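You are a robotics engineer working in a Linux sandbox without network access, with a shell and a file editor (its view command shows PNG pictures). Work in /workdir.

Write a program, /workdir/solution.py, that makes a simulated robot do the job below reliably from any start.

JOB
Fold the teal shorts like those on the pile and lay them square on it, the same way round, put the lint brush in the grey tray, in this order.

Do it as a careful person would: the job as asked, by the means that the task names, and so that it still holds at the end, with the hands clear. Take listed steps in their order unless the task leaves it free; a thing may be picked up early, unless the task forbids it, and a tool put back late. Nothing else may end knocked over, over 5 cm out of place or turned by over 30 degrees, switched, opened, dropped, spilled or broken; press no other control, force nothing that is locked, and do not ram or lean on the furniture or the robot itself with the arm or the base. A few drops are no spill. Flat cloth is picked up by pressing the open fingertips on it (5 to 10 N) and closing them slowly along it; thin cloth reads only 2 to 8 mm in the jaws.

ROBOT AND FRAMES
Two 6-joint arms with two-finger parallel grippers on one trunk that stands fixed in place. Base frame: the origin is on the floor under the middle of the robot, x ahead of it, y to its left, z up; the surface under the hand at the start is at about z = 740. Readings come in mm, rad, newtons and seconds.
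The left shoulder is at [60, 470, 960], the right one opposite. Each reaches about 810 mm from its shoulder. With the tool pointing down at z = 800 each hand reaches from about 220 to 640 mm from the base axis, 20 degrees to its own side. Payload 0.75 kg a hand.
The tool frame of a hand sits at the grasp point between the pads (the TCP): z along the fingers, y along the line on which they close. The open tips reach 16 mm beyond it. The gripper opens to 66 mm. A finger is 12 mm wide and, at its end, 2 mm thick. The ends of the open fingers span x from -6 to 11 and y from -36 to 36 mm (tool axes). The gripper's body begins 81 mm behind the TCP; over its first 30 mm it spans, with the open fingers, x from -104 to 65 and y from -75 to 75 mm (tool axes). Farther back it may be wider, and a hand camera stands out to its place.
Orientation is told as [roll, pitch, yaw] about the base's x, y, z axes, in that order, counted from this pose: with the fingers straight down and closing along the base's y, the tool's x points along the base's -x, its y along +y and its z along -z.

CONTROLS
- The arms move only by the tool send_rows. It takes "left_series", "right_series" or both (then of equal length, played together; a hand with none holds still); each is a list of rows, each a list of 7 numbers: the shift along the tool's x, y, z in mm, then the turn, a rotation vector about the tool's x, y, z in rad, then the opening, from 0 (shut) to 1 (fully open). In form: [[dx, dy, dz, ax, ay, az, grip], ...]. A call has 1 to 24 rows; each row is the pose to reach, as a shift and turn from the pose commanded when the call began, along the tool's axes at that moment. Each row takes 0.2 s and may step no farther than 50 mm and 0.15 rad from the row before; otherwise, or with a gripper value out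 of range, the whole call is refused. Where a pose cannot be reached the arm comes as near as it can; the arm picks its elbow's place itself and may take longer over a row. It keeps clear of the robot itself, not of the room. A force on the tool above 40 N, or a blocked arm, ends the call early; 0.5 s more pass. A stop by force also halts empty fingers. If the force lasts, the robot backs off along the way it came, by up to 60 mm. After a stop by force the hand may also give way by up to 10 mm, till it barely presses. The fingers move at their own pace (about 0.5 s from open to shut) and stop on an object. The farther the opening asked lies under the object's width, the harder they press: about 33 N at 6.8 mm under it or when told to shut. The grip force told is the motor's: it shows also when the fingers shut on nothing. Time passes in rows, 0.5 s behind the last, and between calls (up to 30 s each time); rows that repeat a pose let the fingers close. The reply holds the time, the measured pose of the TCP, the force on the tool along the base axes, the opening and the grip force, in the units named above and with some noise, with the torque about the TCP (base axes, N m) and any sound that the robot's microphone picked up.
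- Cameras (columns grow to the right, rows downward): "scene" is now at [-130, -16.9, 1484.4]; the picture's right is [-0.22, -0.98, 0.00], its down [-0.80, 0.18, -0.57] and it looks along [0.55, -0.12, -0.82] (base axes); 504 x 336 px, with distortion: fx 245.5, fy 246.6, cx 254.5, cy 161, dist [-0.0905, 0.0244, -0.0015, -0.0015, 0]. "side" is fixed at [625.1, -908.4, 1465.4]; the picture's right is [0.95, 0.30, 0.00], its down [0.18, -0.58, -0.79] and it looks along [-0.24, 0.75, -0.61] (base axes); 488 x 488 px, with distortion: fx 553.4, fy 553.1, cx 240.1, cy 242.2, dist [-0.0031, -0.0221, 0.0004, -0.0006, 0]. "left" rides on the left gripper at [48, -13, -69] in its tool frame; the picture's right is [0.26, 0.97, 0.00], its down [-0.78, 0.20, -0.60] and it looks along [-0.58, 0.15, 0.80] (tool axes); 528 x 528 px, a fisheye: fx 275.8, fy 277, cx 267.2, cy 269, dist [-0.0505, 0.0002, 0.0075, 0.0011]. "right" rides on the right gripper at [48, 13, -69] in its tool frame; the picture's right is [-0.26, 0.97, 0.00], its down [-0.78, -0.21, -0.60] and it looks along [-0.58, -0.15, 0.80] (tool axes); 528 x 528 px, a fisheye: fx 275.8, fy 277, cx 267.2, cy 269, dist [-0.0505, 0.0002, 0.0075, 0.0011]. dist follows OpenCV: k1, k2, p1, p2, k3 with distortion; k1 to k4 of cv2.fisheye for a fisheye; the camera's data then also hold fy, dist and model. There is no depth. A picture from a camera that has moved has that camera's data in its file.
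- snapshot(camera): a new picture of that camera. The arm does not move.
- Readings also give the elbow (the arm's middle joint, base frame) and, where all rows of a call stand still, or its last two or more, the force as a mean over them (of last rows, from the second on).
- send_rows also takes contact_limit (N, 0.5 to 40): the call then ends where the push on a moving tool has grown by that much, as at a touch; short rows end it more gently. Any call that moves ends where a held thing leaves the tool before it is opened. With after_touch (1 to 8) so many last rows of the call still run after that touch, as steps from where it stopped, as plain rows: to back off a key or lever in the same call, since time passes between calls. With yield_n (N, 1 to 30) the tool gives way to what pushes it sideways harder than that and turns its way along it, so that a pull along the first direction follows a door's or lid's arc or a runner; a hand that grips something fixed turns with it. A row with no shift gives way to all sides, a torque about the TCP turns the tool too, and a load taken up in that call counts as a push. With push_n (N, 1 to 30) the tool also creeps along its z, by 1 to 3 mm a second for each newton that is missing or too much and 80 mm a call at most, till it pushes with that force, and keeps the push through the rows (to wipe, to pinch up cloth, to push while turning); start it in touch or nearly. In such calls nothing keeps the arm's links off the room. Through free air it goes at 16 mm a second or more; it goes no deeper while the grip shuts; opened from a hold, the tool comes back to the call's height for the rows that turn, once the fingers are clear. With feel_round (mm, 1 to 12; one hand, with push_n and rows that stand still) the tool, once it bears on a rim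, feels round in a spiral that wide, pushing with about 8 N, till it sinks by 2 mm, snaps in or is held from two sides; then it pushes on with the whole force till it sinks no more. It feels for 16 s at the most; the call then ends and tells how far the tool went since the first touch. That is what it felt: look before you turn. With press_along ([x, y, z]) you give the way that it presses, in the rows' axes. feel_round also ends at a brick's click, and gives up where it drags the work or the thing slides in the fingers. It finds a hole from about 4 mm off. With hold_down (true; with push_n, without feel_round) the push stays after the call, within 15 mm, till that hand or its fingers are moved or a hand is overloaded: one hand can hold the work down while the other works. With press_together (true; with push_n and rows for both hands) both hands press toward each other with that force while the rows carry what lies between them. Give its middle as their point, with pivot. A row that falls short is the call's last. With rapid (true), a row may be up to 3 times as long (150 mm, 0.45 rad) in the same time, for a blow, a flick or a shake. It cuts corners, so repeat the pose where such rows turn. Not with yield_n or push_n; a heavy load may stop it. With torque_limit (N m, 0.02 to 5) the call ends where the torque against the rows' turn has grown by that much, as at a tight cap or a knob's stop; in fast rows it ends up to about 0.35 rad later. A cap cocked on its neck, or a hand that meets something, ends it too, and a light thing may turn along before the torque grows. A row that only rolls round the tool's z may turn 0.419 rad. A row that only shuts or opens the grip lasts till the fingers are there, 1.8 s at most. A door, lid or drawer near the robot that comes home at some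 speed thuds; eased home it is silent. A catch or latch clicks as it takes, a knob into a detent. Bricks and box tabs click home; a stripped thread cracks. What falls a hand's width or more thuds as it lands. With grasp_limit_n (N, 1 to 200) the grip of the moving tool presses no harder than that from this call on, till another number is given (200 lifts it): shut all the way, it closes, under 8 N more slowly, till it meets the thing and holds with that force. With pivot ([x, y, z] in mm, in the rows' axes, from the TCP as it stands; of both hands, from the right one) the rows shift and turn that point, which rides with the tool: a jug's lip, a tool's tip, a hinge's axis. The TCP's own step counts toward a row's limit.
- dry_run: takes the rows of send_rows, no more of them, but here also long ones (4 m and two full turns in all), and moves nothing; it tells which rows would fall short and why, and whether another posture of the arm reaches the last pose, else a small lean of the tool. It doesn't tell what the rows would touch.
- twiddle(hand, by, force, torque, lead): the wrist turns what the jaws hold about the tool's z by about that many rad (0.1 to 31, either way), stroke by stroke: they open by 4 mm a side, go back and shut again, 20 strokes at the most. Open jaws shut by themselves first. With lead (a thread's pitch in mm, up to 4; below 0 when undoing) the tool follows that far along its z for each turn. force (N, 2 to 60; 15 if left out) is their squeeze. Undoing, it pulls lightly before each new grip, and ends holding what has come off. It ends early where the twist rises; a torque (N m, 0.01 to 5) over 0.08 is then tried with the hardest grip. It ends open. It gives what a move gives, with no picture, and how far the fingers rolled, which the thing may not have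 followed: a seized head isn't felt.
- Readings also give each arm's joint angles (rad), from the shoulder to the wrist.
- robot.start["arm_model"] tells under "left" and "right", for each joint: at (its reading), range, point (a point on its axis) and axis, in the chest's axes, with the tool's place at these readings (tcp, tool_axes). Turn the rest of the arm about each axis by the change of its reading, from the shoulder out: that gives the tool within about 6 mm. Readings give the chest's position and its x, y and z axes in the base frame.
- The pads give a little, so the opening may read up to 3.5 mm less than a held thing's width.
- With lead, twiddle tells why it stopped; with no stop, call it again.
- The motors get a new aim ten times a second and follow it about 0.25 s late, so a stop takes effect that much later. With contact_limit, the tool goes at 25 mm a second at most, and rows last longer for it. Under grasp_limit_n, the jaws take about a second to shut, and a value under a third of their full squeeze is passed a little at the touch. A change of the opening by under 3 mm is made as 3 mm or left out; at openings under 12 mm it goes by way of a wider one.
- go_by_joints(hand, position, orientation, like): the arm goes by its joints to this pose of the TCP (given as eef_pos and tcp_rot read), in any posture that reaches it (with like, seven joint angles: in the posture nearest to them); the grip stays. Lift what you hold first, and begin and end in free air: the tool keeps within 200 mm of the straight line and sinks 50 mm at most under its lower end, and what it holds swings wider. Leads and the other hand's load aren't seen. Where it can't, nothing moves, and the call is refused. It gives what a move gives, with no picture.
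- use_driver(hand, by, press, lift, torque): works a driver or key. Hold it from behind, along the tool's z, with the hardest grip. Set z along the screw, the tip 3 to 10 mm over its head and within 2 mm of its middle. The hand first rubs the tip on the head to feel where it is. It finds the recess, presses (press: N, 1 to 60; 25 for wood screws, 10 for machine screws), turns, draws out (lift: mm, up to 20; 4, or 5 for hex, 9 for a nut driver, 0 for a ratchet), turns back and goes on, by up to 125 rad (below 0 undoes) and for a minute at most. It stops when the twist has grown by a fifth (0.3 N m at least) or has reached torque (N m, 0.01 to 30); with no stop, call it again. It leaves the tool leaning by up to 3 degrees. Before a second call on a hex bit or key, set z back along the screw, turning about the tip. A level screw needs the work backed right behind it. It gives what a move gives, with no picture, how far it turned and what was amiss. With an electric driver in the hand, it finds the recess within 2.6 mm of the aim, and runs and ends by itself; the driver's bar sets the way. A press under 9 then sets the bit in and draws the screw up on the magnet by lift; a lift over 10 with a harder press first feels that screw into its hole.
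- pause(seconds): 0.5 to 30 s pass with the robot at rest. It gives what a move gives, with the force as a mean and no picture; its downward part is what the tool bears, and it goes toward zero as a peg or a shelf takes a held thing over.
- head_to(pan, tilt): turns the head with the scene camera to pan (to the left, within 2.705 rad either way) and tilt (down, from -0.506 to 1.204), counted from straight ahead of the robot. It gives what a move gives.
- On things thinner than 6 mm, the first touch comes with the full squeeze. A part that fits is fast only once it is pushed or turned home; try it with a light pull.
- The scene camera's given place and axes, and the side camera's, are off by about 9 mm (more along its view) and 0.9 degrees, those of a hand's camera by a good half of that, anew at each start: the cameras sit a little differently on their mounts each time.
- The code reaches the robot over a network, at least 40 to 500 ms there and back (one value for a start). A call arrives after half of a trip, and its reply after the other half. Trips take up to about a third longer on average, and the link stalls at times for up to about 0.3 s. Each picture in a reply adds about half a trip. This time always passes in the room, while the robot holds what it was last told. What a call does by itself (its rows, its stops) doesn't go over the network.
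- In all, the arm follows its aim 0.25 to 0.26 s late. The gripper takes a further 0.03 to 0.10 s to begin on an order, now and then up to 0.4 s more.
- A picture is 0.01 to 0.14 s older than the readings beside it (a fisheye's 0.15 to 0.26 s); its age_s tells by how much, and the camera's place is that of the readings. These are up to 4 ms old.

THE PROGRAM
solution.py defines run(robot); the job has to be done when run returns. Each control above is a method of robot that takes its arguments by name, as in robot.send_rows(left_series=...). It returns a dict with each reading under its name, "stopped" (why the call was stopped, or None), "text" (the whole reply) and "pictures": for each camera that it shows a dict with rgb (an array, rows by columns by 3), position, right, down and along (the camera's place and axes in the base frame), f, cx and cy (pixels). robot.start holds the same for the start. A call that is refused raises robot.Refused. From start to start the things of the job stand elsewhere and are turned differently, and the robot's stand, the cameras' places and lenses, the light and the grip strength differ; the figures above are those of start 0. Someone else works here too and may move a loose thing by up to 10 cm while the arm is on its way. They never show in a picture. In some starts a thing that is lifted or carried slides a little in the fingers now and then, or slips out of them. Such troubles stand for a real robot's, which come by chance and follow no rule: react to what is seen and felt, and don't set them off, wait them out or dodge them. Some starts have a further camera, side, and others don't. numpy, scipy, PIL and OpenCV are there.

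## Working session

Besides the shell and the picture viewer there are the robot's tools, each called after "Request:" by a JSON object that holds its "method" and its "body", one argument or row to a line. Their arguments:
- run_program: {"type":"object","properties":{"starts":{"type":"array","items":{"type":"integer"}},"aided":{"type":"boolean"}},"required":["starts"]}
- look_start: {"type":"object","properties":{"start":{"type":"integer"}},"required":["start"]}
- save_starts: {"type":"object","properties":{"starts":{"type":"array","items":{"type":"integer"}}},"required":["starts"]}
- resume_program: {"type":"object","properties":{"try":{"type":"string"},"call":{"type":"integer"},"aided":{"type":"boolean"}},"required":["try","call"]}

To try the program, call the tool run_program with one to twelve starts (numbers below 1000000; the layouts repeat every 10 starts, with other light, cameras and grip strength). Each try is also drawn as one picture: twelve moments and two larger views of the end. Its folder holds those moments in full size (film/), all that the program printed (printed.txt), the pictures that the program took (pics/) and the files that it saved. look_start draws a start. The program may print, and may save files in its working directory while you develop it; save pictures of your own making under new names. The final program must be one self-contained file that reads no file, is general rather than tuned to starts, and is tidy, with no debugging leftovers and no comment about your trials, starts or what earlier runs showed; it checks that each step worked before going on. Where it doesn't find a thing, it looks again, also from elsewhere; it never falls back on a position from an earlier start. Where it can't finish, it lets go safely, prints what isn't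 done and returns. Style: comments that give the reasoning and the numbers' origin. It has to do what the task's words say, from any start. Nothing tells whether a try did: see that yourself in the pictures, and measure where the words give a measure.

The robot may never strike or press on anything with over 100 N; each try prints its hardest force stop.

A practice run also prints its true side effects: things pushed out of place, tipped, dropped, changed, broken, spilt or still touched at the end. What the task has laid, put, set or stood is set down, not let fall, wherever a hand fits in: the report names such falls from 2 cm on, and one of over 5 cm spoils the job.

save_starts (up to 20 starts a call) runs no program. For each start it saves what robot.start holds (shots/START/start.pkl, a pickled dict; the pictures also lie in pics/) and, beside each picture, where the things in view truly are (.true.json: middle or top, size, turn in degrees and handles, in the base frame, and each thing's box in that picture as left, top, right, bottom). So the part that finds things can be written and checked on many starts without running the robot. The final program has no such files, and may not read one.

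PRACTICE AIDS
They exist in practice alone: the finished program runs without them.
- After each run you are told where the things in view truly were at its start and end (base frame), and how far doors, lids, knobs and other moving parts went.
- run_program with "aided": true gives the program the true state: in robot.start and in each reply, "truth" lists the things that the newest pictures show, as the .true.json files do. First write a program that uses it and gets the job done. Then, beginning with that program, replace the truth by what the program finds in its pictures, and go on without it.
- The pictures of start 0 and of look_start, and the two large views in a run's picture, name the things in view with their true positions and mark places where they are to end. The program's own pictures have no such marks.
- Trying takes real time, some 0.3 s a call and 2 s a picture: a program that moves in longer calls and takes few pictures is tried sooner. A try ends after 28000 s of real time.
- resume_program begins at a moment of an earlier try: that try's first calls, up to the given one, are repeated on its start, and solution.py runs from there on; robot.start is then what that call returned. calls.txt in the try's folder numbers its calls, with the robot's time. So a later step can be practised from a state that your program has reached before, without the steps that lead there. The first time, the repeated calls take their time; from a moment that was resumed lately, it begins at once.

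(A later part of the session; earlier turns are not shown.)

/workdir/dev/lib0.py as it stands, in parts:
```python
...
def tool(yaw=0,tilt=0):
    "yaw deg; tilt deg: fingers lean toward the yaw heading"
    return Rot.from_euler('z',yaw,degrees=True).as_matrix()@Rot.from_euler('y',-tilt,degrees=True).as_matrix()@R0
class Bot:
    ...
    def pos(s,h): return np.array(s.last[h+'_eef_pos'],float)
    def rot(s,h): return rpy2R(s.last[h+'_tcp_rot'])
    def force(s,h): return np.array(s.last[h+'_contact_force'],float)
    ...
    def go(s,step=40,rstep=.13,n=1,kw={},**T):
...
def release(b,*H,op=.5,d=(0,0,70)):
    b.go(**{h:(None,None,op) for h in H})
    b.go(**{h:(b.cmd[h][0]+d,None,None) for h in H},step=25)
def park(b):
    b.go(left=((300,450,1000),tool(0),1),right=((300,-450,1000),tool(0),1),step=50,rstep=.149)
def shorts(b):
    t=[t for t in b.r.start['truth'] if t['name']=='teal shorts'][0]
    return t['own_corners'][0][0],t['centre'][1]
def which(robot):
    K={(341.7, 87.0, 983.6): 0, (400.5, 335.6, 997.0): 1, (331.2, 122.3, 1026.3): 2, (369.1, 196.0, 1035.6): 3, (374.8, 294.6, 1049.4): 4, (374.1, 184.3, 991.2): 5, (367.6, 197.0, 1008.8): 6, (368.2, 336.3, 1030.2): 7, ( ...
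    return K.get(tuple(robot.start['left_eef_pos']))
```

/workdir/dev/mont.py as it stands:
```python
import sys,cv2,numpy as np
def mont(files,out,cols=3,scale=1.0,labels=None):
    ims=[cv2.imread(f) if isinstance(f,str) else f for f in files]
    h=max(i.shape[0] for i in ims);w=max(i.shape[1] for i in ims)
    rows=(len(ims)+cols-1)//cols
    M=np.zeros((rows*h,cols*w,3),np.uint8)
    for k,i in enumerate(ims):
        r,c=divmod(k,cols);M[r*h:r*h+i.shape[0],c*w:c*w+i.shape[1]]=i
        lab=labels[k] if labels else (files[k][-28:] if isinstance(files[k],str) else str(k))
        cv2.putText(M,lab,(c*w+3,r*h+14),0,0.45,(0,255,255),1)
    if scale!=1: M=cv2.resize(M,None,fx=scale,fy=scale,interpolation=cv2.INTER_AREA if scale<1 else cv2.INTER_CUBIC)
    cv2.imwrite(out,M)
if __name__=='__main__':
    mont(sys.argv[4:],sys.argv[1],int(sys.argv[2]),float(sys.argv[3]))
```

Request:
{"method": "run_program", "body": {
  "starts": [7,17,8,18,6,2,3,13],
  "aided": true
}}

```text
start 7: the program ran to its end; ended at 30 s after 18 calls; force stops 0; side effects: none; picture: runs/005_start7/film.png
truly, at the start (base frame, mm): teal shorts middle [503.0, 110.0, 743.0], its own corners (two of the hem, then the upper outer ends) [[265.0, 427.0, 746.0], [265.0, -207.0, 746.0], [744.0, -89.0, 747.0], [744.0, 304.0, 751.0]], the middle of its top edge [745.0, 110.0, 742.0], 100% lying open; lint brush middle [387.0, -326.0, 751.0], turned -112.0 degrees; spare tray top [441.0, 556.0, 744.0], turned -104.0 degrees; grey tray middle [441.0, 556.0, 754.0], turned -104.0 degrees
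truly, at the end (base frame, mm): teal shorts middle [478.0, -35.0, 745.0], its own corners (two of the hem, then the upper outer ends) [[278.0, -219.0, 771.0], [249.0, -239.0, 742.0], [720.0, -89.0, 745.0], [727.0, -27.0, 753.0]], the middle of its top edge [701.0, 110.0, 742.0], 54% lying open; lint brush middle [387.0, -326.0, 751.0], turned -112.0 degrees; spare tray top [441.0, 556.0, 744.0], turned -104.0 degrees; grey tray middle [441.0, 556.0, 754.0], turned -104.0 degrees; folded teal shorts middle [625.0, -402.0, 764.0], turned -88.0 degrees; folded teal shorts middle [619.0, -397.0, 748.0], turned -90.0 degrees
[7.4] over stop=None
    l [286.3 398.9 767.4] err [ 4.8 -2.   4.1] rerr [-0.2 -0.6 -0.1] F [ 1.6 -0.5  4.6] w 35.8 0.1
[9.2] press stop=None
    l [285.7 398.8 759. ] err [0. 0. 0.] rerr [-0.2 -0.6 -0. ] F [-0.1  1.3  9.9] w 35.8 0.1
[14.8] pinch stop=None
    l [286.2 398.5 758.8] err [0. 0. 0.] rerr [-0.3 -0.8 -0.1] F [1.8 0.3 9.3] w 6.1 11.4
[16.4] up stop=None
    l [281.7 399.7 788.5] err [ 0.  0. -3.] rerr [-0.1  0.  -0.2] F [ 3.6 -2.8 -7.4] w 5.1 21.6
[19.0] path stop=None
    l [373.4 213.2 814.9] err [-1.6  3.2 -0.1] rerr [-0.  -0.1 -0.2] F [-5.1  6.1  1.8] w 5.1 22.5
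   truth [[352, 219, 784], [268, -206, 745], [736, -80, 745], [736, 312, 750]] [736.0, 119.0, 742.0] 813.0 0.9
[21.4] path stop=None
    l [373.8  15.4 812.1] err [-1.2  5.4 -2.9] rerr [ 0.4 -0.1 -0.3] F [-7.2 11.1  0.7] w 5.1 21.7
   truth [[352, 22, 781], [268, -206, 744], [736, -80, 745], [738, 261, 777]] [736.0, 119.0, 742.0] 809.0 0.73
[24.1] path stop=None
    l [ 294.1 -169.1  770.9] err [ 9.1  5.9 -4.1] rerr [ 0.7 -0.5  0.6] F [1.9 0.4 3. ] w 4.8 22.3
   truth [[271, -167, 748], [251, -241, 742], [721, -88, 745], [727, -27, 753]] [701.0, 110.0, 742.0] 772.0 0.54
   truth [[278, -219, 771], [249, -239, 742], [720, -89, 745], [727, -27, 753]] [701.0, 110.0, 742.0] 771.0 0.54
280.2041485309601

start 17: the program ran to its end; ended at 31 s after 18 calls; force stops 0; side effects: none; picture: runs/005_start17/film.png
truly, at the start (base frame, mm): teal shorts middle [503.0, 110.0, 743.0], its own corners (two of the hem, then the upper outer ends) [[265.0, 427.0, 746.0], [265.0, -207.0, 746.0], [745.0, -88.0, 747.0], [744.0, 305.0, 751.0]], the middle of its top edge [745.0, 110.0, 742.0], 100% lying open; lint brush middle [388.0, -326.0, 751.0], turned -112.0 degrees; spare tray top [441.0, 556.0, 744.0], turned -104.0 degrees; grey tray middle [441.0, 556.0, 754.0], turned -104.0 degrees
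truly, at the end (base frame, mm): teal shorts middle [482.0, -33.0, 745.0], its own corners (two of the hem, then the upper outer ends) [[280.0, -222.0, 769.0], [248.0, -225.0, 742.0], [723.0, -87.0, 745.0], [731.0, -33.0, 753.0]], the middle of its top edge [707.0, 112.0, 742.0], 53% lying open; lint brush middle [388.0, -326.0, 751.0], turned -112.0 degrees; spare tray top [441.0, 556.0, 744.0], turned -104.0 degrees; grey tray middle [441.0, 556.0, 754.0], turned -104.0 degrees; folded teal shorts middle [625.0, -402.0, 764.0], turned -88.0 degrees; folded teal shorts middle [619.0, -397.0, 748.0], turned -90.0 degrees
[7.5] over stop=None
    l [285.8 398.8 767.2] err [ 5.8 -3.5  3.3] rerr [-0.4 -0.6  0.1] F [ 1.  -0.7  4. ] w 35.6 0.1
[9.3] press stop=None
    l [284.9 399.5 759.5] err [0. 0. 0.] rerr [-0.4 -0.5 -0. ] F [-0.4  0.3  9.3] w 35.4 0.1
[14.9] pinch stop=None
    l [286.8 398.6 759.2] err [0. 0. 0.] rerr [-0.7 -1.1  0.1] F [-1.3 -0.4 10.5] w 7.6 5.2
[16.0] up stop=None
    l [280.3 400.4 788. ] err [ 0.  0. -3.] rerr [-0.3  0.3  0. ] F [ 0.8 -0.8 -5.9] w 7.1 4.3
[19.0] path stop=None
    l [374.8 214.  879.1] err [-0.2  4.  -0.9] rerr [-0.1  0.   0. ] F [-5.2  5.  -1.3] w 4.1 32.7
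   truth [[355, 224, 852], [268, -206, 745], [737, -80, 745], [736, 313, 750]] [737.0, 119.0, 742.0] 877.0 0.88
[21.4] path stop=None
    l [375.4  15.1 878.7] err [ 0.4  5.1 -1.3] rerr [ 0.3 -0.2 -0.3] F [-8.5 12.2 -0.8] w 4.1 32.8
   truth [[353, 23, 851], [268, -206, 745], [737, -80, 745], [753, 217, 753]] [736.0, 119.0, 742.0] 877.0 0.7
[24.4] path stop=None
    l [ 293.8 -167.9  771.6] err [ 8.8  7.1 -3.4] rerr [ 1.1 -0.4  0.5] F [-4.2 16.4  4.1] w 4.1 32.8
   truth [[271, -166, 748], [249, -226, 742], [723, -87, 745], [731, -33, 753]] [707.0, 112.0, 742.0] 774.0 0.53
   truth [[280, -222, 769], [248, -225, 742], [723, -87, 745], [731, -33, 753]] [707.0, 112.0, 742.0] 769.0 0.53
191.64644694328308

start 8: the program ran to its end; ended at 35 s after 18 calls; force stops 0; side effects: none; picture: runs/005_start8/film.png
truly, at the start (base frame, mm): teal shorts middle [453.0, 110.0, 743.0], its own corners (two of the hem, then the upper outer ends) [[215.0, 427.0, 746.0], [215.0, -207.0, 746.0], [695.0, -88.0, 747.0], [694.0, 305.0, 751.0]], the middle of its top edge [695.0, 110.0, 742.0], 100% lying open; lint brush middle [285.0, -400.0, 751.0], turned -69.0 degrees; spare tray top [408.0, 530.0, 744.0], turned -116.0 degrees; grey tray middle [408.0, 530.0, 754.0], turned -116.0 degrees
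truly, at the end (base frame, mm): teal shorts middle [453.0, 110.0, 742.0], its own corners (two of the hem, then the upper outer ends) [[220.0, 429.0, 742.0], [216.0, -207.0, 743.0], [694.0, -89.0, 745.0], [694.0, 306.0, 749.0]], the middle of its top edge [695.0, 110.0, 742.0], 100% lying open; lint brush middle [285.0, -400.0, 751.0], turned -69.0 degrees; spare tray top [408.0, 530.0, 744.0], turned -116.0 degrees; grey tray middle [408.0, 530.0, 754.0], turned -116.0 degrees; folded teal shorts middle [577.0, -376.0, 764.0], turned -99.0 degrees; folded teal shorts middle [571.0, -369.0, 748.0], turned -101.0 degrees
[8.1] over stop=None
    l [394.9 383.6 768.2] err [ 4.3 -3.9  4.7] rerr [-0.5 -0.6 -0. ] F [ 1.7 -0.7  2.9] w 36.1 0.2
[10.2] press stop=None
    l [395.4 383.5 757.5] err [0. 0. 0.] rerr [-0.5 -0.9  0.3] F [-4.1  1.4 19.2] w 36.1 0.5
[16.1] pinch stop=None
    l [396.2 384.6 757.5] err [0. 0. 0.] rerr [-0.5 -0.9 -0. ] F [-1.4  1.2 11.4] w 6.4 3.2
[17.9] up stop=stopped in row 2 (left hand): the held thing left the tool; the commanded pose is now the measured one
    l [391.3 386.3 781.4] err [ 0.  0. -3.] rerr [-0.   0.3  0.1] F [ 1.  -0.6  0.5] w 0.0 16.9
[20.4] path stop=None
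    l [393.1 213.6 806.1] err [-1.9  3.6 -3.9] rerr [ 0.2  0.2 -0.2] F [-6.8  4.7  1.3] w 0.0 17.2
   truth [[220, 429, 743], [215, -208, 744], [695, -89, 745], [694, 305, 749]] [695.0, 110.0, 742.0] 757.0 1.0
[23.6] path stop=None
    l [394.3  35.6 804.9] err [-0.7  5.6 -5.1] rerr [ 0.4  0.3 -0.2] F [-7.8 10.3  0.7] w 0.0 16.6
   truth [[220, 429, 743], [215, -208, 744], [695, -89, 745], [694, 305, 749]] [695.0, 110.0, 742.0] 757.0 1.0
[26.9] path stop=None
    l [ 398.3 -152.   769.9] err [ 3.3  8.  -5.1] rerr [ 2.3  0.7 -0. ] F [-6.4 11.6  3.3] w 0.0 17.0
   truth [[220, 429, 743], [215, -208, 744], [695, -89, 745], [694, 305, 749]] [695.0, 110.0, 742.0] 757.0 1.0
   truth [[220, 429, 742], [216, -207, 743], [694, -89, 745], [694, 306, 749]] [695.0, 110.0, 742.0] 757.0 1.0
125.07101440429688

start 18: the program ran to its end; ended at 25 s after 18 calls; force stops 0; side effects: none; picture: runs/005_start18/film.png
truly, at the start (base frame, mm): teal shorts middle [453.0, 110.0, 743.0], its own corners (two of the hem, then the upper outer ends) [[215.0, 427.0, 746.0], [215.0, -207.0, 746.0], [694.0, -89.0, 747.0], [694.0, 304.0, 751.0]], the middle of its top edge [695.0, 110.0, 742.0], 100% lying open; lint brush middle [285.0, -400.0, 751.0], turned -69.0 degrees; spare tray top [408.0, 530.0, 744.0], turned -116.0 degrees; grey tray middle [408.0, 530.0, 754.0], turned -116.0 degrees
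truly, at the end (base frame, mm): teal shorts middle [454.0, 110.0, 742.0], its own corners (two of the hem, then the upper outer ends) [[220.0, 430.0, 743.0], [215.0, -208.0, 744.0], [695.0, -89.0, 745.0], [694.0, 305.0, 750.0]], the middle of its top edge [695.0, 110.0, 742.0], 100% lying open; lint brush middle [285.0, -400.0, 751.0], turned -69.0 degrees; spare tray top [408.0, 530.0, 744.0], turned -116.0 degrees; grey tray middle [408.0, 530.0, 754.0], turned -116.0 degrees; folded teal shorts middle [576.0, -376.0, 764.0], turned -99.0 degrees; folded teal shorts middle [571.0, -370.0, 748.0], turned -101.0 degrees
[7.2] over stop=None
    l [475.1 363.1 767.8] err [ 3.2 -4.5  5.5] rerr [-0.3 -0.5 -0.2] F [ 1.4 -1.2  3.7] w 36.0 0.1
[9.0] press stop=None
    l [475.8 363.4 757.6] err [0. 0. 0.] rerr [-0.4 -0.8 -0.1] F [-4.5  0.6 16.2] w 36.0 0.2
[10.8] pinch stop=None
    l [476.3 365.1 757.4] err [0. 0. 0.] rerr [-0.4 -0.8  0.1] F [-1.9  0.   9. ] w 0.0 25.5
[12.5] up stop=stopped in row 2 (left hand): the held thing left the tool; the commanded pose is now the measured one
    l [468.8 366.4 775.6] err [ 0.  0. -3.] rerr [-0.1  1.3  0. ] F [-1.  -0.8  0.4] w 0.0 25.8
[14.5] path stop=None
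    l [475.2 212.  807.3] err [ 0.2  2.  -2.7] rerr [0.  1.1 0. ] F [-9.   5.3  1.6] w 0.0 25.9
   truth [[220, 430, 743], [215, -208, 744], [695, -89, 745], [694, 305, 750]] [695.0, 110.0, 742.0] 757.0 1.0
[16.8] path stop=None
    l [476.8  32.3 805.7] err [ 1.8  2.3 -4.3] rerr [ 0.8  1.3 -0.2] F [-12.4  12.6  -0.2] w 0.0 26.1
   truth [[220, 430, 743], [215, -208, 744], [695, -89, 745], [694, 305, 750]] [695.0, 110.0, 742.0] 757.0 1.0
[19.2] path stop=None
    l [ 477.9 -127.4  783. ] err [ 2.9 12.6  8. ] rerr [3.1 2.2 0.3] F [ 1.6 -1.6  2.9] w 0.0 25.8
   truth [[220, 430, 743], [215, -208, 744], [695, -89, 745], [694, 305, 750]] [695.0, 110.0, 742.0] 757.0 1.0
   truth [[220, 430, 743], [215, -208, 744], [695, -89, 745], [694, 305, 750]] [695.0, 110.0, 742.0] 757.0 1.0
70.37015390396118

start 6: the program ran to its end; ended at 30 s after 19 calls; force stops 0; side effects: none; picture: runs/005_start6/film.png
truly, at the start (base frame, mm): teal shorts middle [453.0, 60.0, 743.0], its own corners (two of the hem, then the upper outer ends) [[215.0, 377.0, 746.0], [215.0, -257.0, 746.0], [694.0, -139.0, 747.0], [694.0, 254.0, 751.0]], the middle of its top edge [695.0, 60.0, 742.0], 100% lying open; lint brush middle [250.0, -435.0, 751.0], turned -86.0 degrees; spare tray top [540.0, 489.0, 744.0], turned -68.0 degrees; grey tray middle [540.0, 489.0, 754.0], turned -68.0 degrees; folded teal shorts middle [500.0, -438.0, 764.0], turned -95.0 degrees
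truly, at the end (base frame, mm): teal shorts middle [341.0, 60.0, 746.0], its own corners (two of the hem, then the upper outer ends) [[411.0, 377.0, 741.0], [401.0, -258.0, 752.0], [493.0, -135.0, 743.0], [493.0, 252.0, 747.0]], the middle of its top edge [486.0, 60.0, 742.0], 60% lying open; lint brush middle [250.0, -435.0, 751.0], turned -86.0 degrees; spare tray top [540.0, 489.0, 744.0], turned -68.0 degrees; folded teal shorts middle [500.0, -438.0, 764.0], turned -95.0 degrees; folded teal shorts middle [494.0, -432.0, 748.0], turned -98.0 degrees; grey tray middle [540.0, 489.0, 754.0], turned -68.0 degrees
[6.3] over stop=None
    l [418.2 313.4 769.7] err [ 3.6 -4.8  5.3] rerr [-0.6 -0.6 -0.1] F [ 2.1 -1.   3. ] w 35.1 0.1
    r [ 418.3 -193.8  767.7] err [2.8 4.9 5. ] rerr [ 0.8 -0.2  0.3] F [1.5 1.9 2.7] w 35.1 0.0
[8.1] press stop=None
    l [419.5 313.5 759. ] err [0. 0. 0.] rerr [-0.7 -0.9 -0.2] F [-1.8  0.1 16.2] w 35.3 1.5
    r [ 419.6 -193.   756.6] err [0. 0. 0.] rerr [ 1.1 -0.5  0.2] F [-2.5 -3.2 14. ] w 35.1 0.0
[13.7] pinch stop=None
    l [419.8 313.  758.7] err [0. 0. 0.] rerr [-0.8 -1.1 -0.1] F [ 1.2 -0.8 11.1] w 7.6 3.7
    r [ 420.6 -192.8  756.7] err [0. 0. 0.] rerr [ 1.3 -0.7  0.2] F [ 2.9  1.3 10.5] w 4.2 33.8
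[15.3] up stop=None
    l [412.1 315.7 780.8] err [ 0.  0. -3.] rerr [ 0.   0.9 -0.2] F [ 3.8 -2.5 -5.6] w 4.2 31.2
    r [ 414.6 -195.   776.5] err [ 0.  0. -3.] rerr [0.4 0.5 0.3] F [ 5.8  6.1 -6. ] w 4.2 33.0
   truth [[346, 395, 744], [339, -275, 742], [623, -140, 745], [624, 254, 750]] [624.0, 59.0, 742.0] 890.0 0.62
[18.9]  stop=None
    l [ 483.8  313.1 1051.1] err [-3.2 -1.9  1.1] rerr [-0.4  0.5 -0.6] F [-11.6   2.7  -6.6] w 4.2 30.6
    r [ 483.2 -192.  1053.8] err [-3.8  3.   3.8] rerr [0.6 0.2 0.5] F [-13.8  -5.7  -7.8] w 4.0 33.0
   truth [[481, 377, 844], [494, -261, 851], [514, -139, 777], [516, 252, 774]] [491.0, 57.0, 770.0] 1052.0 0.13
[24.1]  stop=None
    l [290.  313.9 776.1] err [ 8.  -1.1  8.1] rerr [-0.7 -0.7  0. ] F [ 1.1 -0.9  4.2] w 4.2 31.4
    r [ 287.2 -194.   778.2] err [ 5.2  1.  10.2] rerr [ 0.8 -0.6 -0.1] F [1.7 1.8 4.5] w 4.0 32.9
   truth [[411, 377, 741], [401, -258, 752], [493, -135, 743], [493, 252, 747]] [486.0, 60.0, 742.0] 778.0 0.6
230.11142230033875

start 2: the program ran to its end; ended at 33 s after 19 calls; force stops 0; side effects: none; picture: runs/005_start2/film.png
truly, at the start (base frame, mm): teal shorts middle [453.0, 10.0, 743.0], its own corners (two of the hem, then the upper outer ends) [[215.0, 327.0, 746.0], [215.0, -307.0, 746.0], [695.0, -188.0, 747.0], [694.0, 205.0, 751.0]], the middle of its top edge [695.0, 10.0, 742.0], 100% lying open; lint brush middle [245.0, -437.0, 751.0], turned -101.0 degrees; spare tray top [333.0, 407.0, 744.0], turned -78.0 degrees; grey tray middle [333.0, 407.0, 754.0], turned -78.0 degrees
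truly, at the end (base frame, mm): teal shorts middle [408.0, 138.0, 750.0], its own corners (two of the hem, then the upper outer ends) [[391.0, 368.0, 769.0], [257.0, -218.0, 744.0], [625.0, 97.0, 746.0], [466.0, 264.0, 755.0]], the middle of its top edge [518.0, 259.0, 741.0], 61% lying open; lint brush middle [245.0, -437.0, 751.0], turned -101.0 degrees; spare tray top [333.0, 407.0, 744.0], turned -78.0 degrees; grey tray middle [333.0, 407.0, 754.0], turned -78.0 degrees; folded teal shorts middle [470.0, -484.0, 764.0], turned -81.0 degrees; folded teal shorts middle [463.0, -480.0, 748.0], turned -84.0 degrees
[6.3] over stop=None
    l [417.9 264.3 767.9] err [ 3.7 -4.8  4.7] rerr [-0.6 -0.3 -0.2] F [ 1.6 -1.9  2.5] w 35.6 0.1
    r [ 417.2 -244.3  768. ] err [1.9 4.8 6. ] rerr [ 0.7 -0.4 -0. ] F [1.8 1.7 2.9] w 35.6 0.0
[8.3] press stop=None
    l [418.5 264.  758.3] err [0. 0. 0.] rerr [-0.8 -0.6 -0.3] F [-3.2  1.  16.1] w 35.8 0.1
    r [ 417.8 -244.   758.7] err [0. 0. 0.] rerr [ 0.8 -0.7  0.2] F [-3.6 -1.8 15.4] w 36.1 0.4
[14.1] pinch stop=None
    l [418.6 263.3 758.2] err [0. 0. 0.] rerr [-0.9 -0.7 -0.1] F [-0.7 -0.2 11.2] w 2.6 6.6
    r [ 417.7 -244.1  757.9] err [0. 0. 0.] rerr [ 0.8 -0.6  0.2] F [-3.5 -0.3 10.1] w 0.0 10.1
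[15.3] up stop=None
    l [412.9 266.2 780.5] err [ 0.  0. -3.] rerr [-0.2  0.7 -0.2] F [ 7.1 -4.9 -5.6] w 2.5 6.7
    r [ 411.7 -247.9  778. ] err [ 0.  0. -3.] rerr [-0.2  1.1  0.2] F [ 2.6  1.5 -5.7] w 0.0 10.1
   truth [[346, 357, 768], [232, -285, 745], [697, -133, 746], [664, 259, 751]] [681.0, 64.0, 742.0] 889.0 0.9
[19.8]  stop=None
    l [ 339.7  270.  1044. ] err [ 2.7  5.  -6. ] rerr [ 0.4  1.3 -0.2] F [ 0.3 -0.4 -6.7] w 2.5 6.3
    r [ 339.7 -247.7 1047.2] err [ 2.7 -2.7 -2.8] rerr [-0.3  0.8  0.1] F [ 1.  -0.4 -5.2] w 0.0 10.0
   truth [[266, 297, 848], [257, -218, 744], [625, 97, 746], [478, 253, 804]] [518.0, 259.0, 742.0] 1040.0 0.59
[26.4]  stop=None
    l [540.2 263.  772.8] err [-1.8 -2.   4.8] rerr [-0.3  0.5 -0.2] F [-10.5   2.8   3.3] w 2.5 7.2
    r [ 541.  -246.3  773.8] err [-1.  -1.3  5.8] rerr [0.1 0.5 0.1] F [-11.  -6.   2.] w 0.0 10.0
   truth [[391, 368, 769], [257, -218, 744], [625, 97, 746], [466, 264, 755]] [518.0, 259.0, 741.0] 797.0 0.61
195.1947500705719

start 3: the program ran to its end; ended at 57 s after 42 calls; force stops 0; side effects: none; picture: runs/005_start3/film.png
truly, at the start (base frame, mm): teal shorts middle [503.0, 60.0, 743.0], its own corners (two of the hem, then the upper outer ends) [[265.0, 377.0, 746.0], [265.0, -257.0, 746.0], [745.0, -138.0, 747.0], [744.0, 255.0, 751.0]], the middle of its top edge [745.0, 60.0, 742.0], 100% lying open; lint brush middle [298.0, -362.0, 751.0], turned -84.0 degrees; spare tray top [609.0, 457.0, 744.0], turned -57.0 degrees
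truly, at the end (base frame, mm): teal shorts middle [407.0, -2.0, 751.0], its own corners (two of the hem, then the upper outer ends) [[505.0, -218.0, 741.0], [518.0, -261.0, 743.0], [508.0, 218.0, 746.0], [438.0, 218.0, 741.0]], the middle of its top edge [523.0, 134.0, 741.0], 51% lying open; lint brush middle [298.0, -362.0, 751.0], turned -84.0 degrees; spare tray top [609.0, 457.0, 744.0], turned -57.0 degrees; folded teal shorts middle [614.0, -459.0, 764.0], turned -80.0 degrees; folded teal shorts middle [607.0, -455.0, 748.0], turned -83.0 degrees; grey tray middle [609.0, 457.0, 754.0], turned -57.0 degrees
ne
    r [286.6   6.6 756.8] err [0. 0. 0.] rerr [ 0.8 -0.6 -0.2] F [-1.5 -5.1 11.9] w 40.2 0.1
[26.5] pinch stop=None
    r [287.1   7.4 756.8] err [0. 0. 0.] rerr [ 1.  -0.6 -0.2] F [ 1.8  1.4 10.2] w 8.2 17.4
[27.5] up stop=None
    r [284.2   1.7 771.4] err [ 0.  0. -3.] rerr [-0.6  0.2 -0.2] F [ 6.4 11.9 -5.1] w 8.2 17.3
   truth [[191, 217, 737], [257, -243, 742], [739, -135, 745], [684, 254, 750]] [733.0, 64.0, 742.0] 786.0 0.9
[30.8] path stop=None
    r [ 264.8  -56.9 1053.2] err [-0.2  3.1 -6.8] rerr [-1.6  0.6 -0.3] F [ 0.4  1.  -6.3] w 7.8 16.6
   truth [[219, -109, 818], [197, 5, 823], [541, -169, 744], [411, 182, 749]] [526.0, 26.0, 742.0] 1067.0 0.4
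   truth [[215, -113, 819], [193, 0, 822], [541, -169, 744], [411, 182, 749]] [526.0, 26.0, 742.0] 1068.0 0.4
[34.6] over stop=None
    l [486.2  29.8 767.4] err [-3.9 -1.4  4.3] rerr [ 0.4  0.4 -0. ] F [-9.1  8.4  2.6] w 35.5 0.0
[36.4] press stop=None
    l [489.8  26.1 763.1] err [0. 0. 0.] rerr [-0.5 -0.5  0.1] F [-7.3  6.7 10. ] w 35.5 0.0
[38.0] pinch stop=None
    l [489.8  23.7 762.9] err [0. 0. 0.] rerr [-0.8 -0.8 -0.3] F [-7.8  7.2  9.8] w 3.5 21.3
[39.0] up stop=None
    l [486.3  30.5 771.3] err [ 0.  0. -3.] rerr [ 0.9  0.7 -0.2] F [ 10.1 -10.5  -6.1] w 2.3 18.9
   truth [[214, -106, 822], [198, 8, 827], [536, -170, 743], [412, 178, 749]] [527.0, 24.0, 742.0] 1071.0 0.39
[42.1]  stop=None
    l [ 613.6  117.1 1100.1] err [-3.9 -5.4 10.1] rerr [ 0.1  0.5 -0.7] F [-14.5   7.5  -6.2] w 2.3 17.7
    r [ 263.6  -78.8 1087.8] err [ 1.1  3.7 -2.2] rerr [-0.8  0.  -0.6] F [ 5.3 11.8  2.2] w 7.8 17.3
   truth [[211, -79, 839], [199, -121, 843], [623, 99, 873], [608, 113, 909]] [506.0, 68.0, 756.0] 1102.0 0.19
[46.1]  stop=None
    l [ 560.4  218.4 1103.6] err [ 0.4 -6.6  3.6] rerr [ 0.3  0.9 -0.9] F [-1.8 -0.8 -4.4] w 2.3 18.2
    r [ 554.2 -185.1 1102.7] err [-5.8 -0.1  2.7] rerr [ 0.1  1.1 -0.4] F [-13.2  -6.2  -7.5] w 7.4 15.8
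   truth [[582, -221, 854], [596, -274, 871], [592, 206, 870], [568, 205, 921]] [565.0, 93.0, 765.0] 1111.0 0.2
   truth [[530, -214, 741], [533, -266, 742], [549, 214, 748], [480, 216, 748]] [550.0, 132.0, 742.0] 912.0 0.34
[52.4]  stop=None
    l [295.3 221.8 784.5] err [ 5.3 -3.2 16.5] rerr [-0.6 -0.5 -0.2] F [ 1.  -1.4  2.7] w 2.3 18.2
    r [ 293.9 -179.8  781. ] err [ 3.9  5.2 13. ] rerr [ 0.9 -0.5  0.1] F [1.5 2.1 2.8] w 7.4 16.2
   truth [[505, -218, 741], [518, -261, 743], [508, 218, 746], [438, 218, 741]] [523.0, 134.0, 741.0] 790.0 0.51
380.11846137046814

start 13: the program ran to its end; ended at 43 s after 32 calls; force stops 1, the hardest at 60 N; side effects: none; picture: runs/005_start13/film.png
truly, at the start (base frame, mm): teal shorts middle [503.0, 60.0, 743.0], its own corners (two of the hem, then the upper outer ends) [[265.0, 377.0, 746.0], [265.0, -257.0, 746.0], [745.0, -138.0, 747.0], [744.0, 255.0, 751.0]], the middle of its top edge [745.0, 60.0, 742.0], 100% lying open; lint brush middle [298.0, -362.0, 751.0], turned -84.0 degrees; spare tray top [609.0, 457.0, 744.0], turned -57.0 degrees
truly, at the end (base frame, mm): teal shorts middle [457.0, 60.0, 742.0], its own corners (two of the hem, then the upper outer ends) [[190.0, 321.0, 701.0], [265.0, -271.0, 742.0], [727.0, -98.0, 745.0], [661.0, 291.0, 750.0]], the middle of its top edge [697.0, 99.0, 742.0], 100% lying open; lint brush middle [298.0, -362.0, 751.0], turned -84.0 degrees; spare tray top [609.0, 457.0, 744.0], turned -57.0 degrees; grey tray middle [609.0, 457.0, 754.0], turned -57.0 degrees; folded teal shorts middle [614.0, -459.0, 764.0], turned -80.0 degrees
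e
    r [393.5  21.7 825.2] err [0. 0. 0.] rerr [-1.2  0.6  0.1] F [ 2.6  3.2 -2.9] w 66.0 0.0
[9.5] pinch stop=None
    r [395.1  23.8 834.9] err [0. 0. 0.] rerr [-0.6  0.1  0.1] F [4.7 7.7 1.4] w 0.0 22.6
[10.7] up stop=None
    r [393.   20.6 859.3] err [ 0.  0. -3.] rerr [-1.1  0.5  0.1] F [-0.6 -0.9 -2.8] w 0.0 22.9
   truth [[265, 377, 746], [265, -257, 746], [745, -138, 747], [744, 255, 751]] [745.0, 60.0, 742.0] 758.0 1.0
[13.6] path stop=None
    r [307.5 -14.3 960.5] err [2.5 5.7 0.5] rerr [-0.6  0.1  0.1] F [ 8.5 13.6  0.8] w 0.0 23.3
   truth [[265, 377, 746], [265, -257, 746], [745, -138, 747], [744, 255, 751]] [745.0, 60.0, 742.0] 758.0 1.0
   truth [[265, 377, 746], [265, -257, 746], [745, -138, 747], [744, 255, 751]] [745.0, 60.0, 742.0] 758.0 1.0
[18.1] over stop=None
    l [611.7 137.2 863.3] err [-187.1  148.6  187.2] rerr [ 1.9  6.3 10.1] F [-0.6 -0.6  0.7] w 36.0 0.0
[20.1] press stop=None
    l [607.3 139.5 828.3] err [0. 0. 0.] rerr [2.6 7.3 9.9] F [ 18.5 -11.1  -2.6] w 36.0 0.1
[21.4] pinch stop=None
    l [608.1 138.6 834.9] err [0. 0. 0.] rerr [ 2.3  7.1 10. ] F [12.3 -6.1 -0.9] w 0.0 25.0
[22.6] up stop=None
    l [609.5 137.3 865.4] err [ 0.  0. -3.] rerr [ 2.1  6.8 10.1] F [-2.4  1.8  0.3] w 0.0 25.6
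   truth [[265, 377, 746], [265, -257, 746], [745, -138, 747], [744, 255, 751]] [745.0, 60.0, 742.0] 758.0 1.0
[24.7]  stop=None
    l [605.2 118.2 931.5] err [  41.8   27.  -158.5] rerr [10.9 15.5  6.1] F [ 6.  -3.8 -2.4] w 0.0 25.6
    r [ 309.1  -26.7 1006.2] err [ -7.5  24.5 -83.8] rerr [-3.   1.6 -6.3] F [ 0.7  2.7 -2.8] w 0.0 22.5
   truth [[265, 377, 746], [265, -257, 746], [745, -138, 747], [744, 255, 751]] [745.0, 60.0, 742.0] 758.0 1.0
[28.9]  stop=None
    l [604.  169.6 945.5] err [  44.     7.1 -154.5] rerr [10.6 12.5  1.1] F [13.4 -7.6 -0.6] w 0.0 26.1
    r [ 524.9 -128.9 1011.3] err [-35.1  -6.4 -88.7] rerr [ -2.5   3.5 -12.5] F [11.8  9.9  1.3] w 0.0 22.9
   truth [[265, 377, 746], [265, -257, 746], [745, -138, 747], [744, 255, 751]] [745.0, 60.0, 742.0] 758.0 1.0
   truth [[265, 377, 746], [265, -257, 746], [745, -138, 747], [744, 255, 751]] [745.0, 60.0, 742.0] 758.0 1.0
[37.0]  stop=None
    l [295.7 159.4 762.2] err [ 5.7 -3.1 -5.8] rerr [7.9 6.9 2.6] F [ 4.8 -6.2 -6.1] w 0.0 25.8
    r [ 285.  -119.4  761. ] err [-5.   3.1 -7. ] rerr [ -1.6   2.  -12.4] F [ 4.4  7.9 -5. ] w 0.0 23.1
   truth [[190, 321, 701], [265, -271, 742], [727, -98, 745], [661, 291, 750]] [697.0, 99.0, 742.0] 757.0 1.0
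100.50265264511108
```

```bash
cd /workdir; ls runs
```

```text
002_start6
003_start6
004_start1
004_start6
004_start8
005_start13
005_start17
005_start18
005_start2
005_start3
005_start6
005_start7
005_start8
```

```bash
cd /workdir; python3 dev/mont.py dev/m.png 4 0.8 $(ls runs/005_start{7,6,3}/pics/*side.png runs/005_start17/pics/*scene.png runs/005_start6/pics/*scene.png runs/005_start3/pics/*scene.png| grep -v /000_); head -5 runs/005_start13/printed.txt
```

```text
[6.0] over stop=None
    r [395.5  24.1 858.2] err [-30.2 -74.  185.5] rerr [-0.1 -0.2  0.1] F [1.3 3.1 0.8] w 66.0 0.1
[8.0] press stop=None
    r [393.5  21.7 825.2] err [0. 0. 0.] rerr [-1.2  0.6  0.1] F [ 2.6  3.2 -2.9] w 66.0 0.0
[9.5] pinch stop=None
```

View /workdir/dev/m.png

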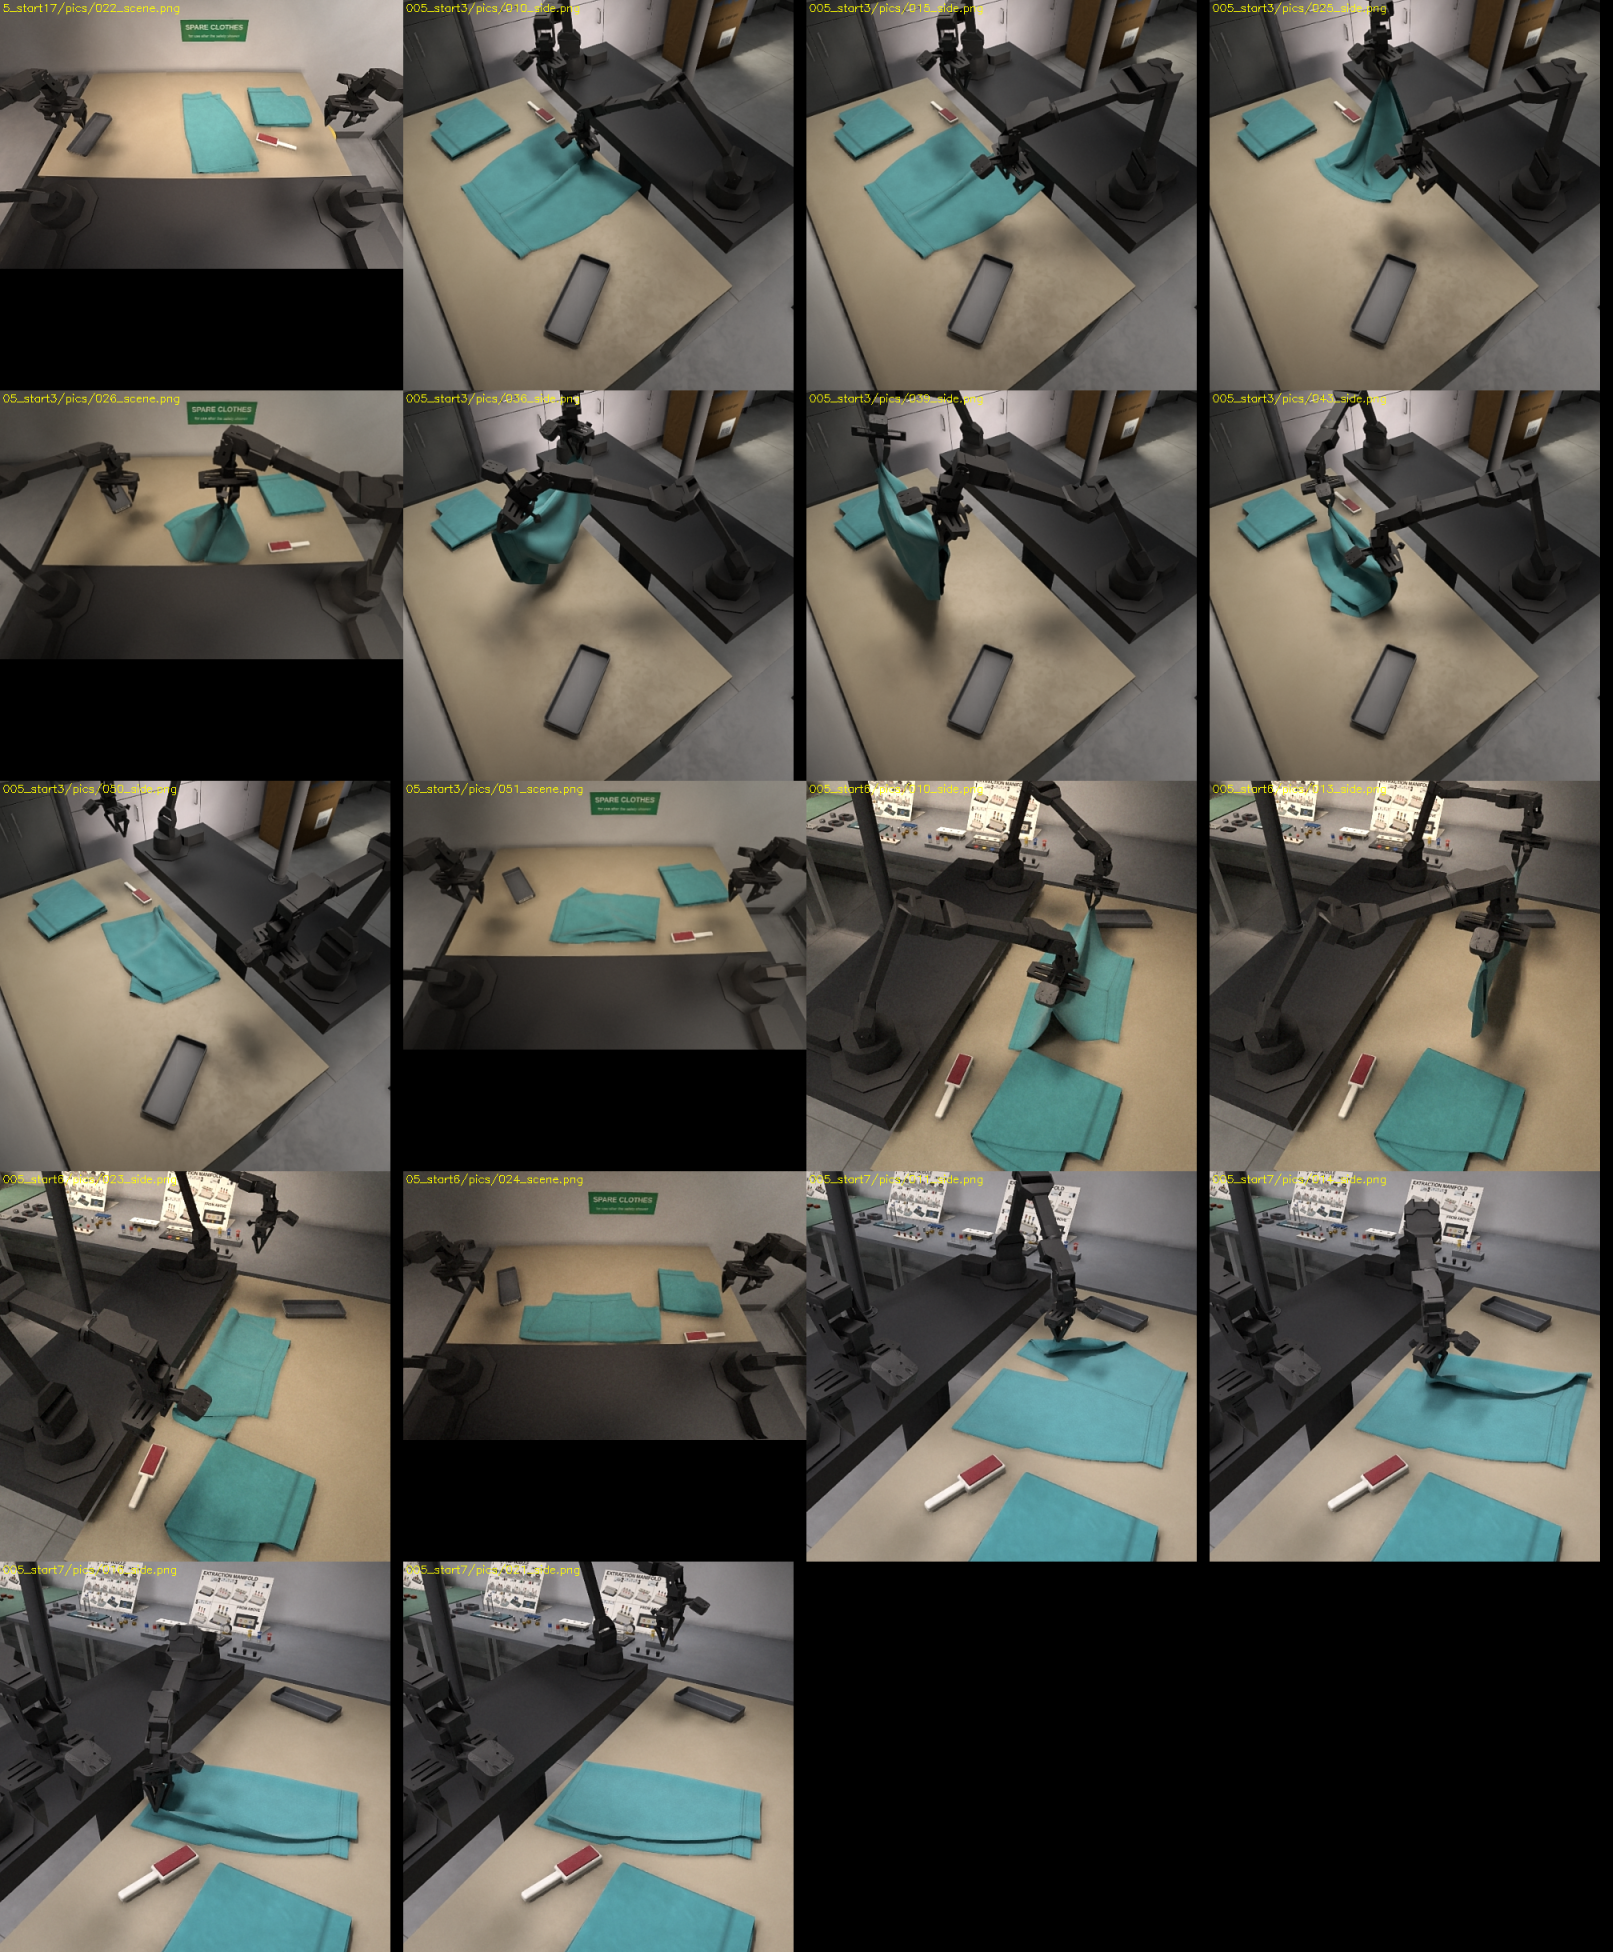

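```bash
cd /workdir; cat > dev/e4.py <<'E'
def rolled(R,deg): return R@Rot.from_euler('x',deg,degrees=True).as_matrix()
def run(robot):
    b=Bot(robot);t0=time.time()
    xh,y0=shorts(b);xw=xh+480;key=which(robot)
    h='left' if key%2==0 else 'right';sg=1 if h=='left' else -1
    park(b)
    yaw=0 if key<6 else -90*sg
    P=np.array([xw-330,y0+sg*170])
    for p,R in(((*P,980),tool(-90*sg)),((*P,980),tool(0)),((480,y0+sg*20,950),tool(-45*sg,25)),((300,sg*300,950),tool(0)),((*P,880),tool(yaw))):
        b.go(**{h:(p,R,1)},step=50,rstep=.149);b.last=robot.snapshot(camera=h)
    Z=[]
    for r in(-6,6,0):
        R=rolled(tool(yaw),r)
        b.go(**{h:(np.array([*P,772]),R,1)})
        b.go(**{h:(None,None,None)},n=8,kw=dict(push_n=7))
        z=(b.pos(h)+16*b.rot(h)[:,2])[2];rr=np.degrees(np.arcsin(-b.rot(h)[2,1]));Z.append((round(rr,2),round(z,2),b.force(h)[2]))
        b.go(**{h:(b.cmd[h][0]+[0,0,30],None,None)});b.cmd[h][0]=b.pos(h)
    lev=(Z[0][0]+Z[1][0])/2-np.degrees((Z[1][1]-Z[0][1])/2/34)
    print('touch',np.array(Z).tolist(),'level',round(lev,1),'bias',round((Z[0][0]+Z[1][0])/2,1))
    lev-=(Z[0][0]+Z[1][0])/2
    for k,(dr,op) in enumerate(((0,36),(2.5,36),(-2.5,36),(0,22),(5,36),(-5,36))):
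        R=rolled(tool(yaw),lev+dr);p=P+[(-40,40,100)[k%3],sg*(40 if k<3 else -20)]
        b.go(**{h:[((*p,800),R,op/66),((*p,770),R,None)]})
        b.go(**{h:(None,None,None)},n=6,kw=dict(push_n=7));z=b.pos(h)[2];t=b.last['t']
        b.go(**{h:(None,None,0)},n=3,kw=dict(push_n=7));w=b.last[h+'_width'],b.last[h+'_finger_force'];t=b.last['t']-t
        b.go(**{h:(b.cmd[h][0]+[0,0,50],None,None)},n=3);b.cmd[h][0]=b.pos(h)
        print('pinch',dr,op,'z',z,'t',round(t,1),w,'->',b.last[h+'_width'],b.last[h+'_finger_force'],b.last['stopped'] and 'LOST')
        b.go(**{h:(b.cmd[h][0]-[0,0,15],None,None)})
        release(b,h,d=(0,0,30))
    park(b);b.last=robot.snapshot(camera='side')
E
cat dev/lib0.py dev/e4.py > solution.py
```

```text
(no output)
```

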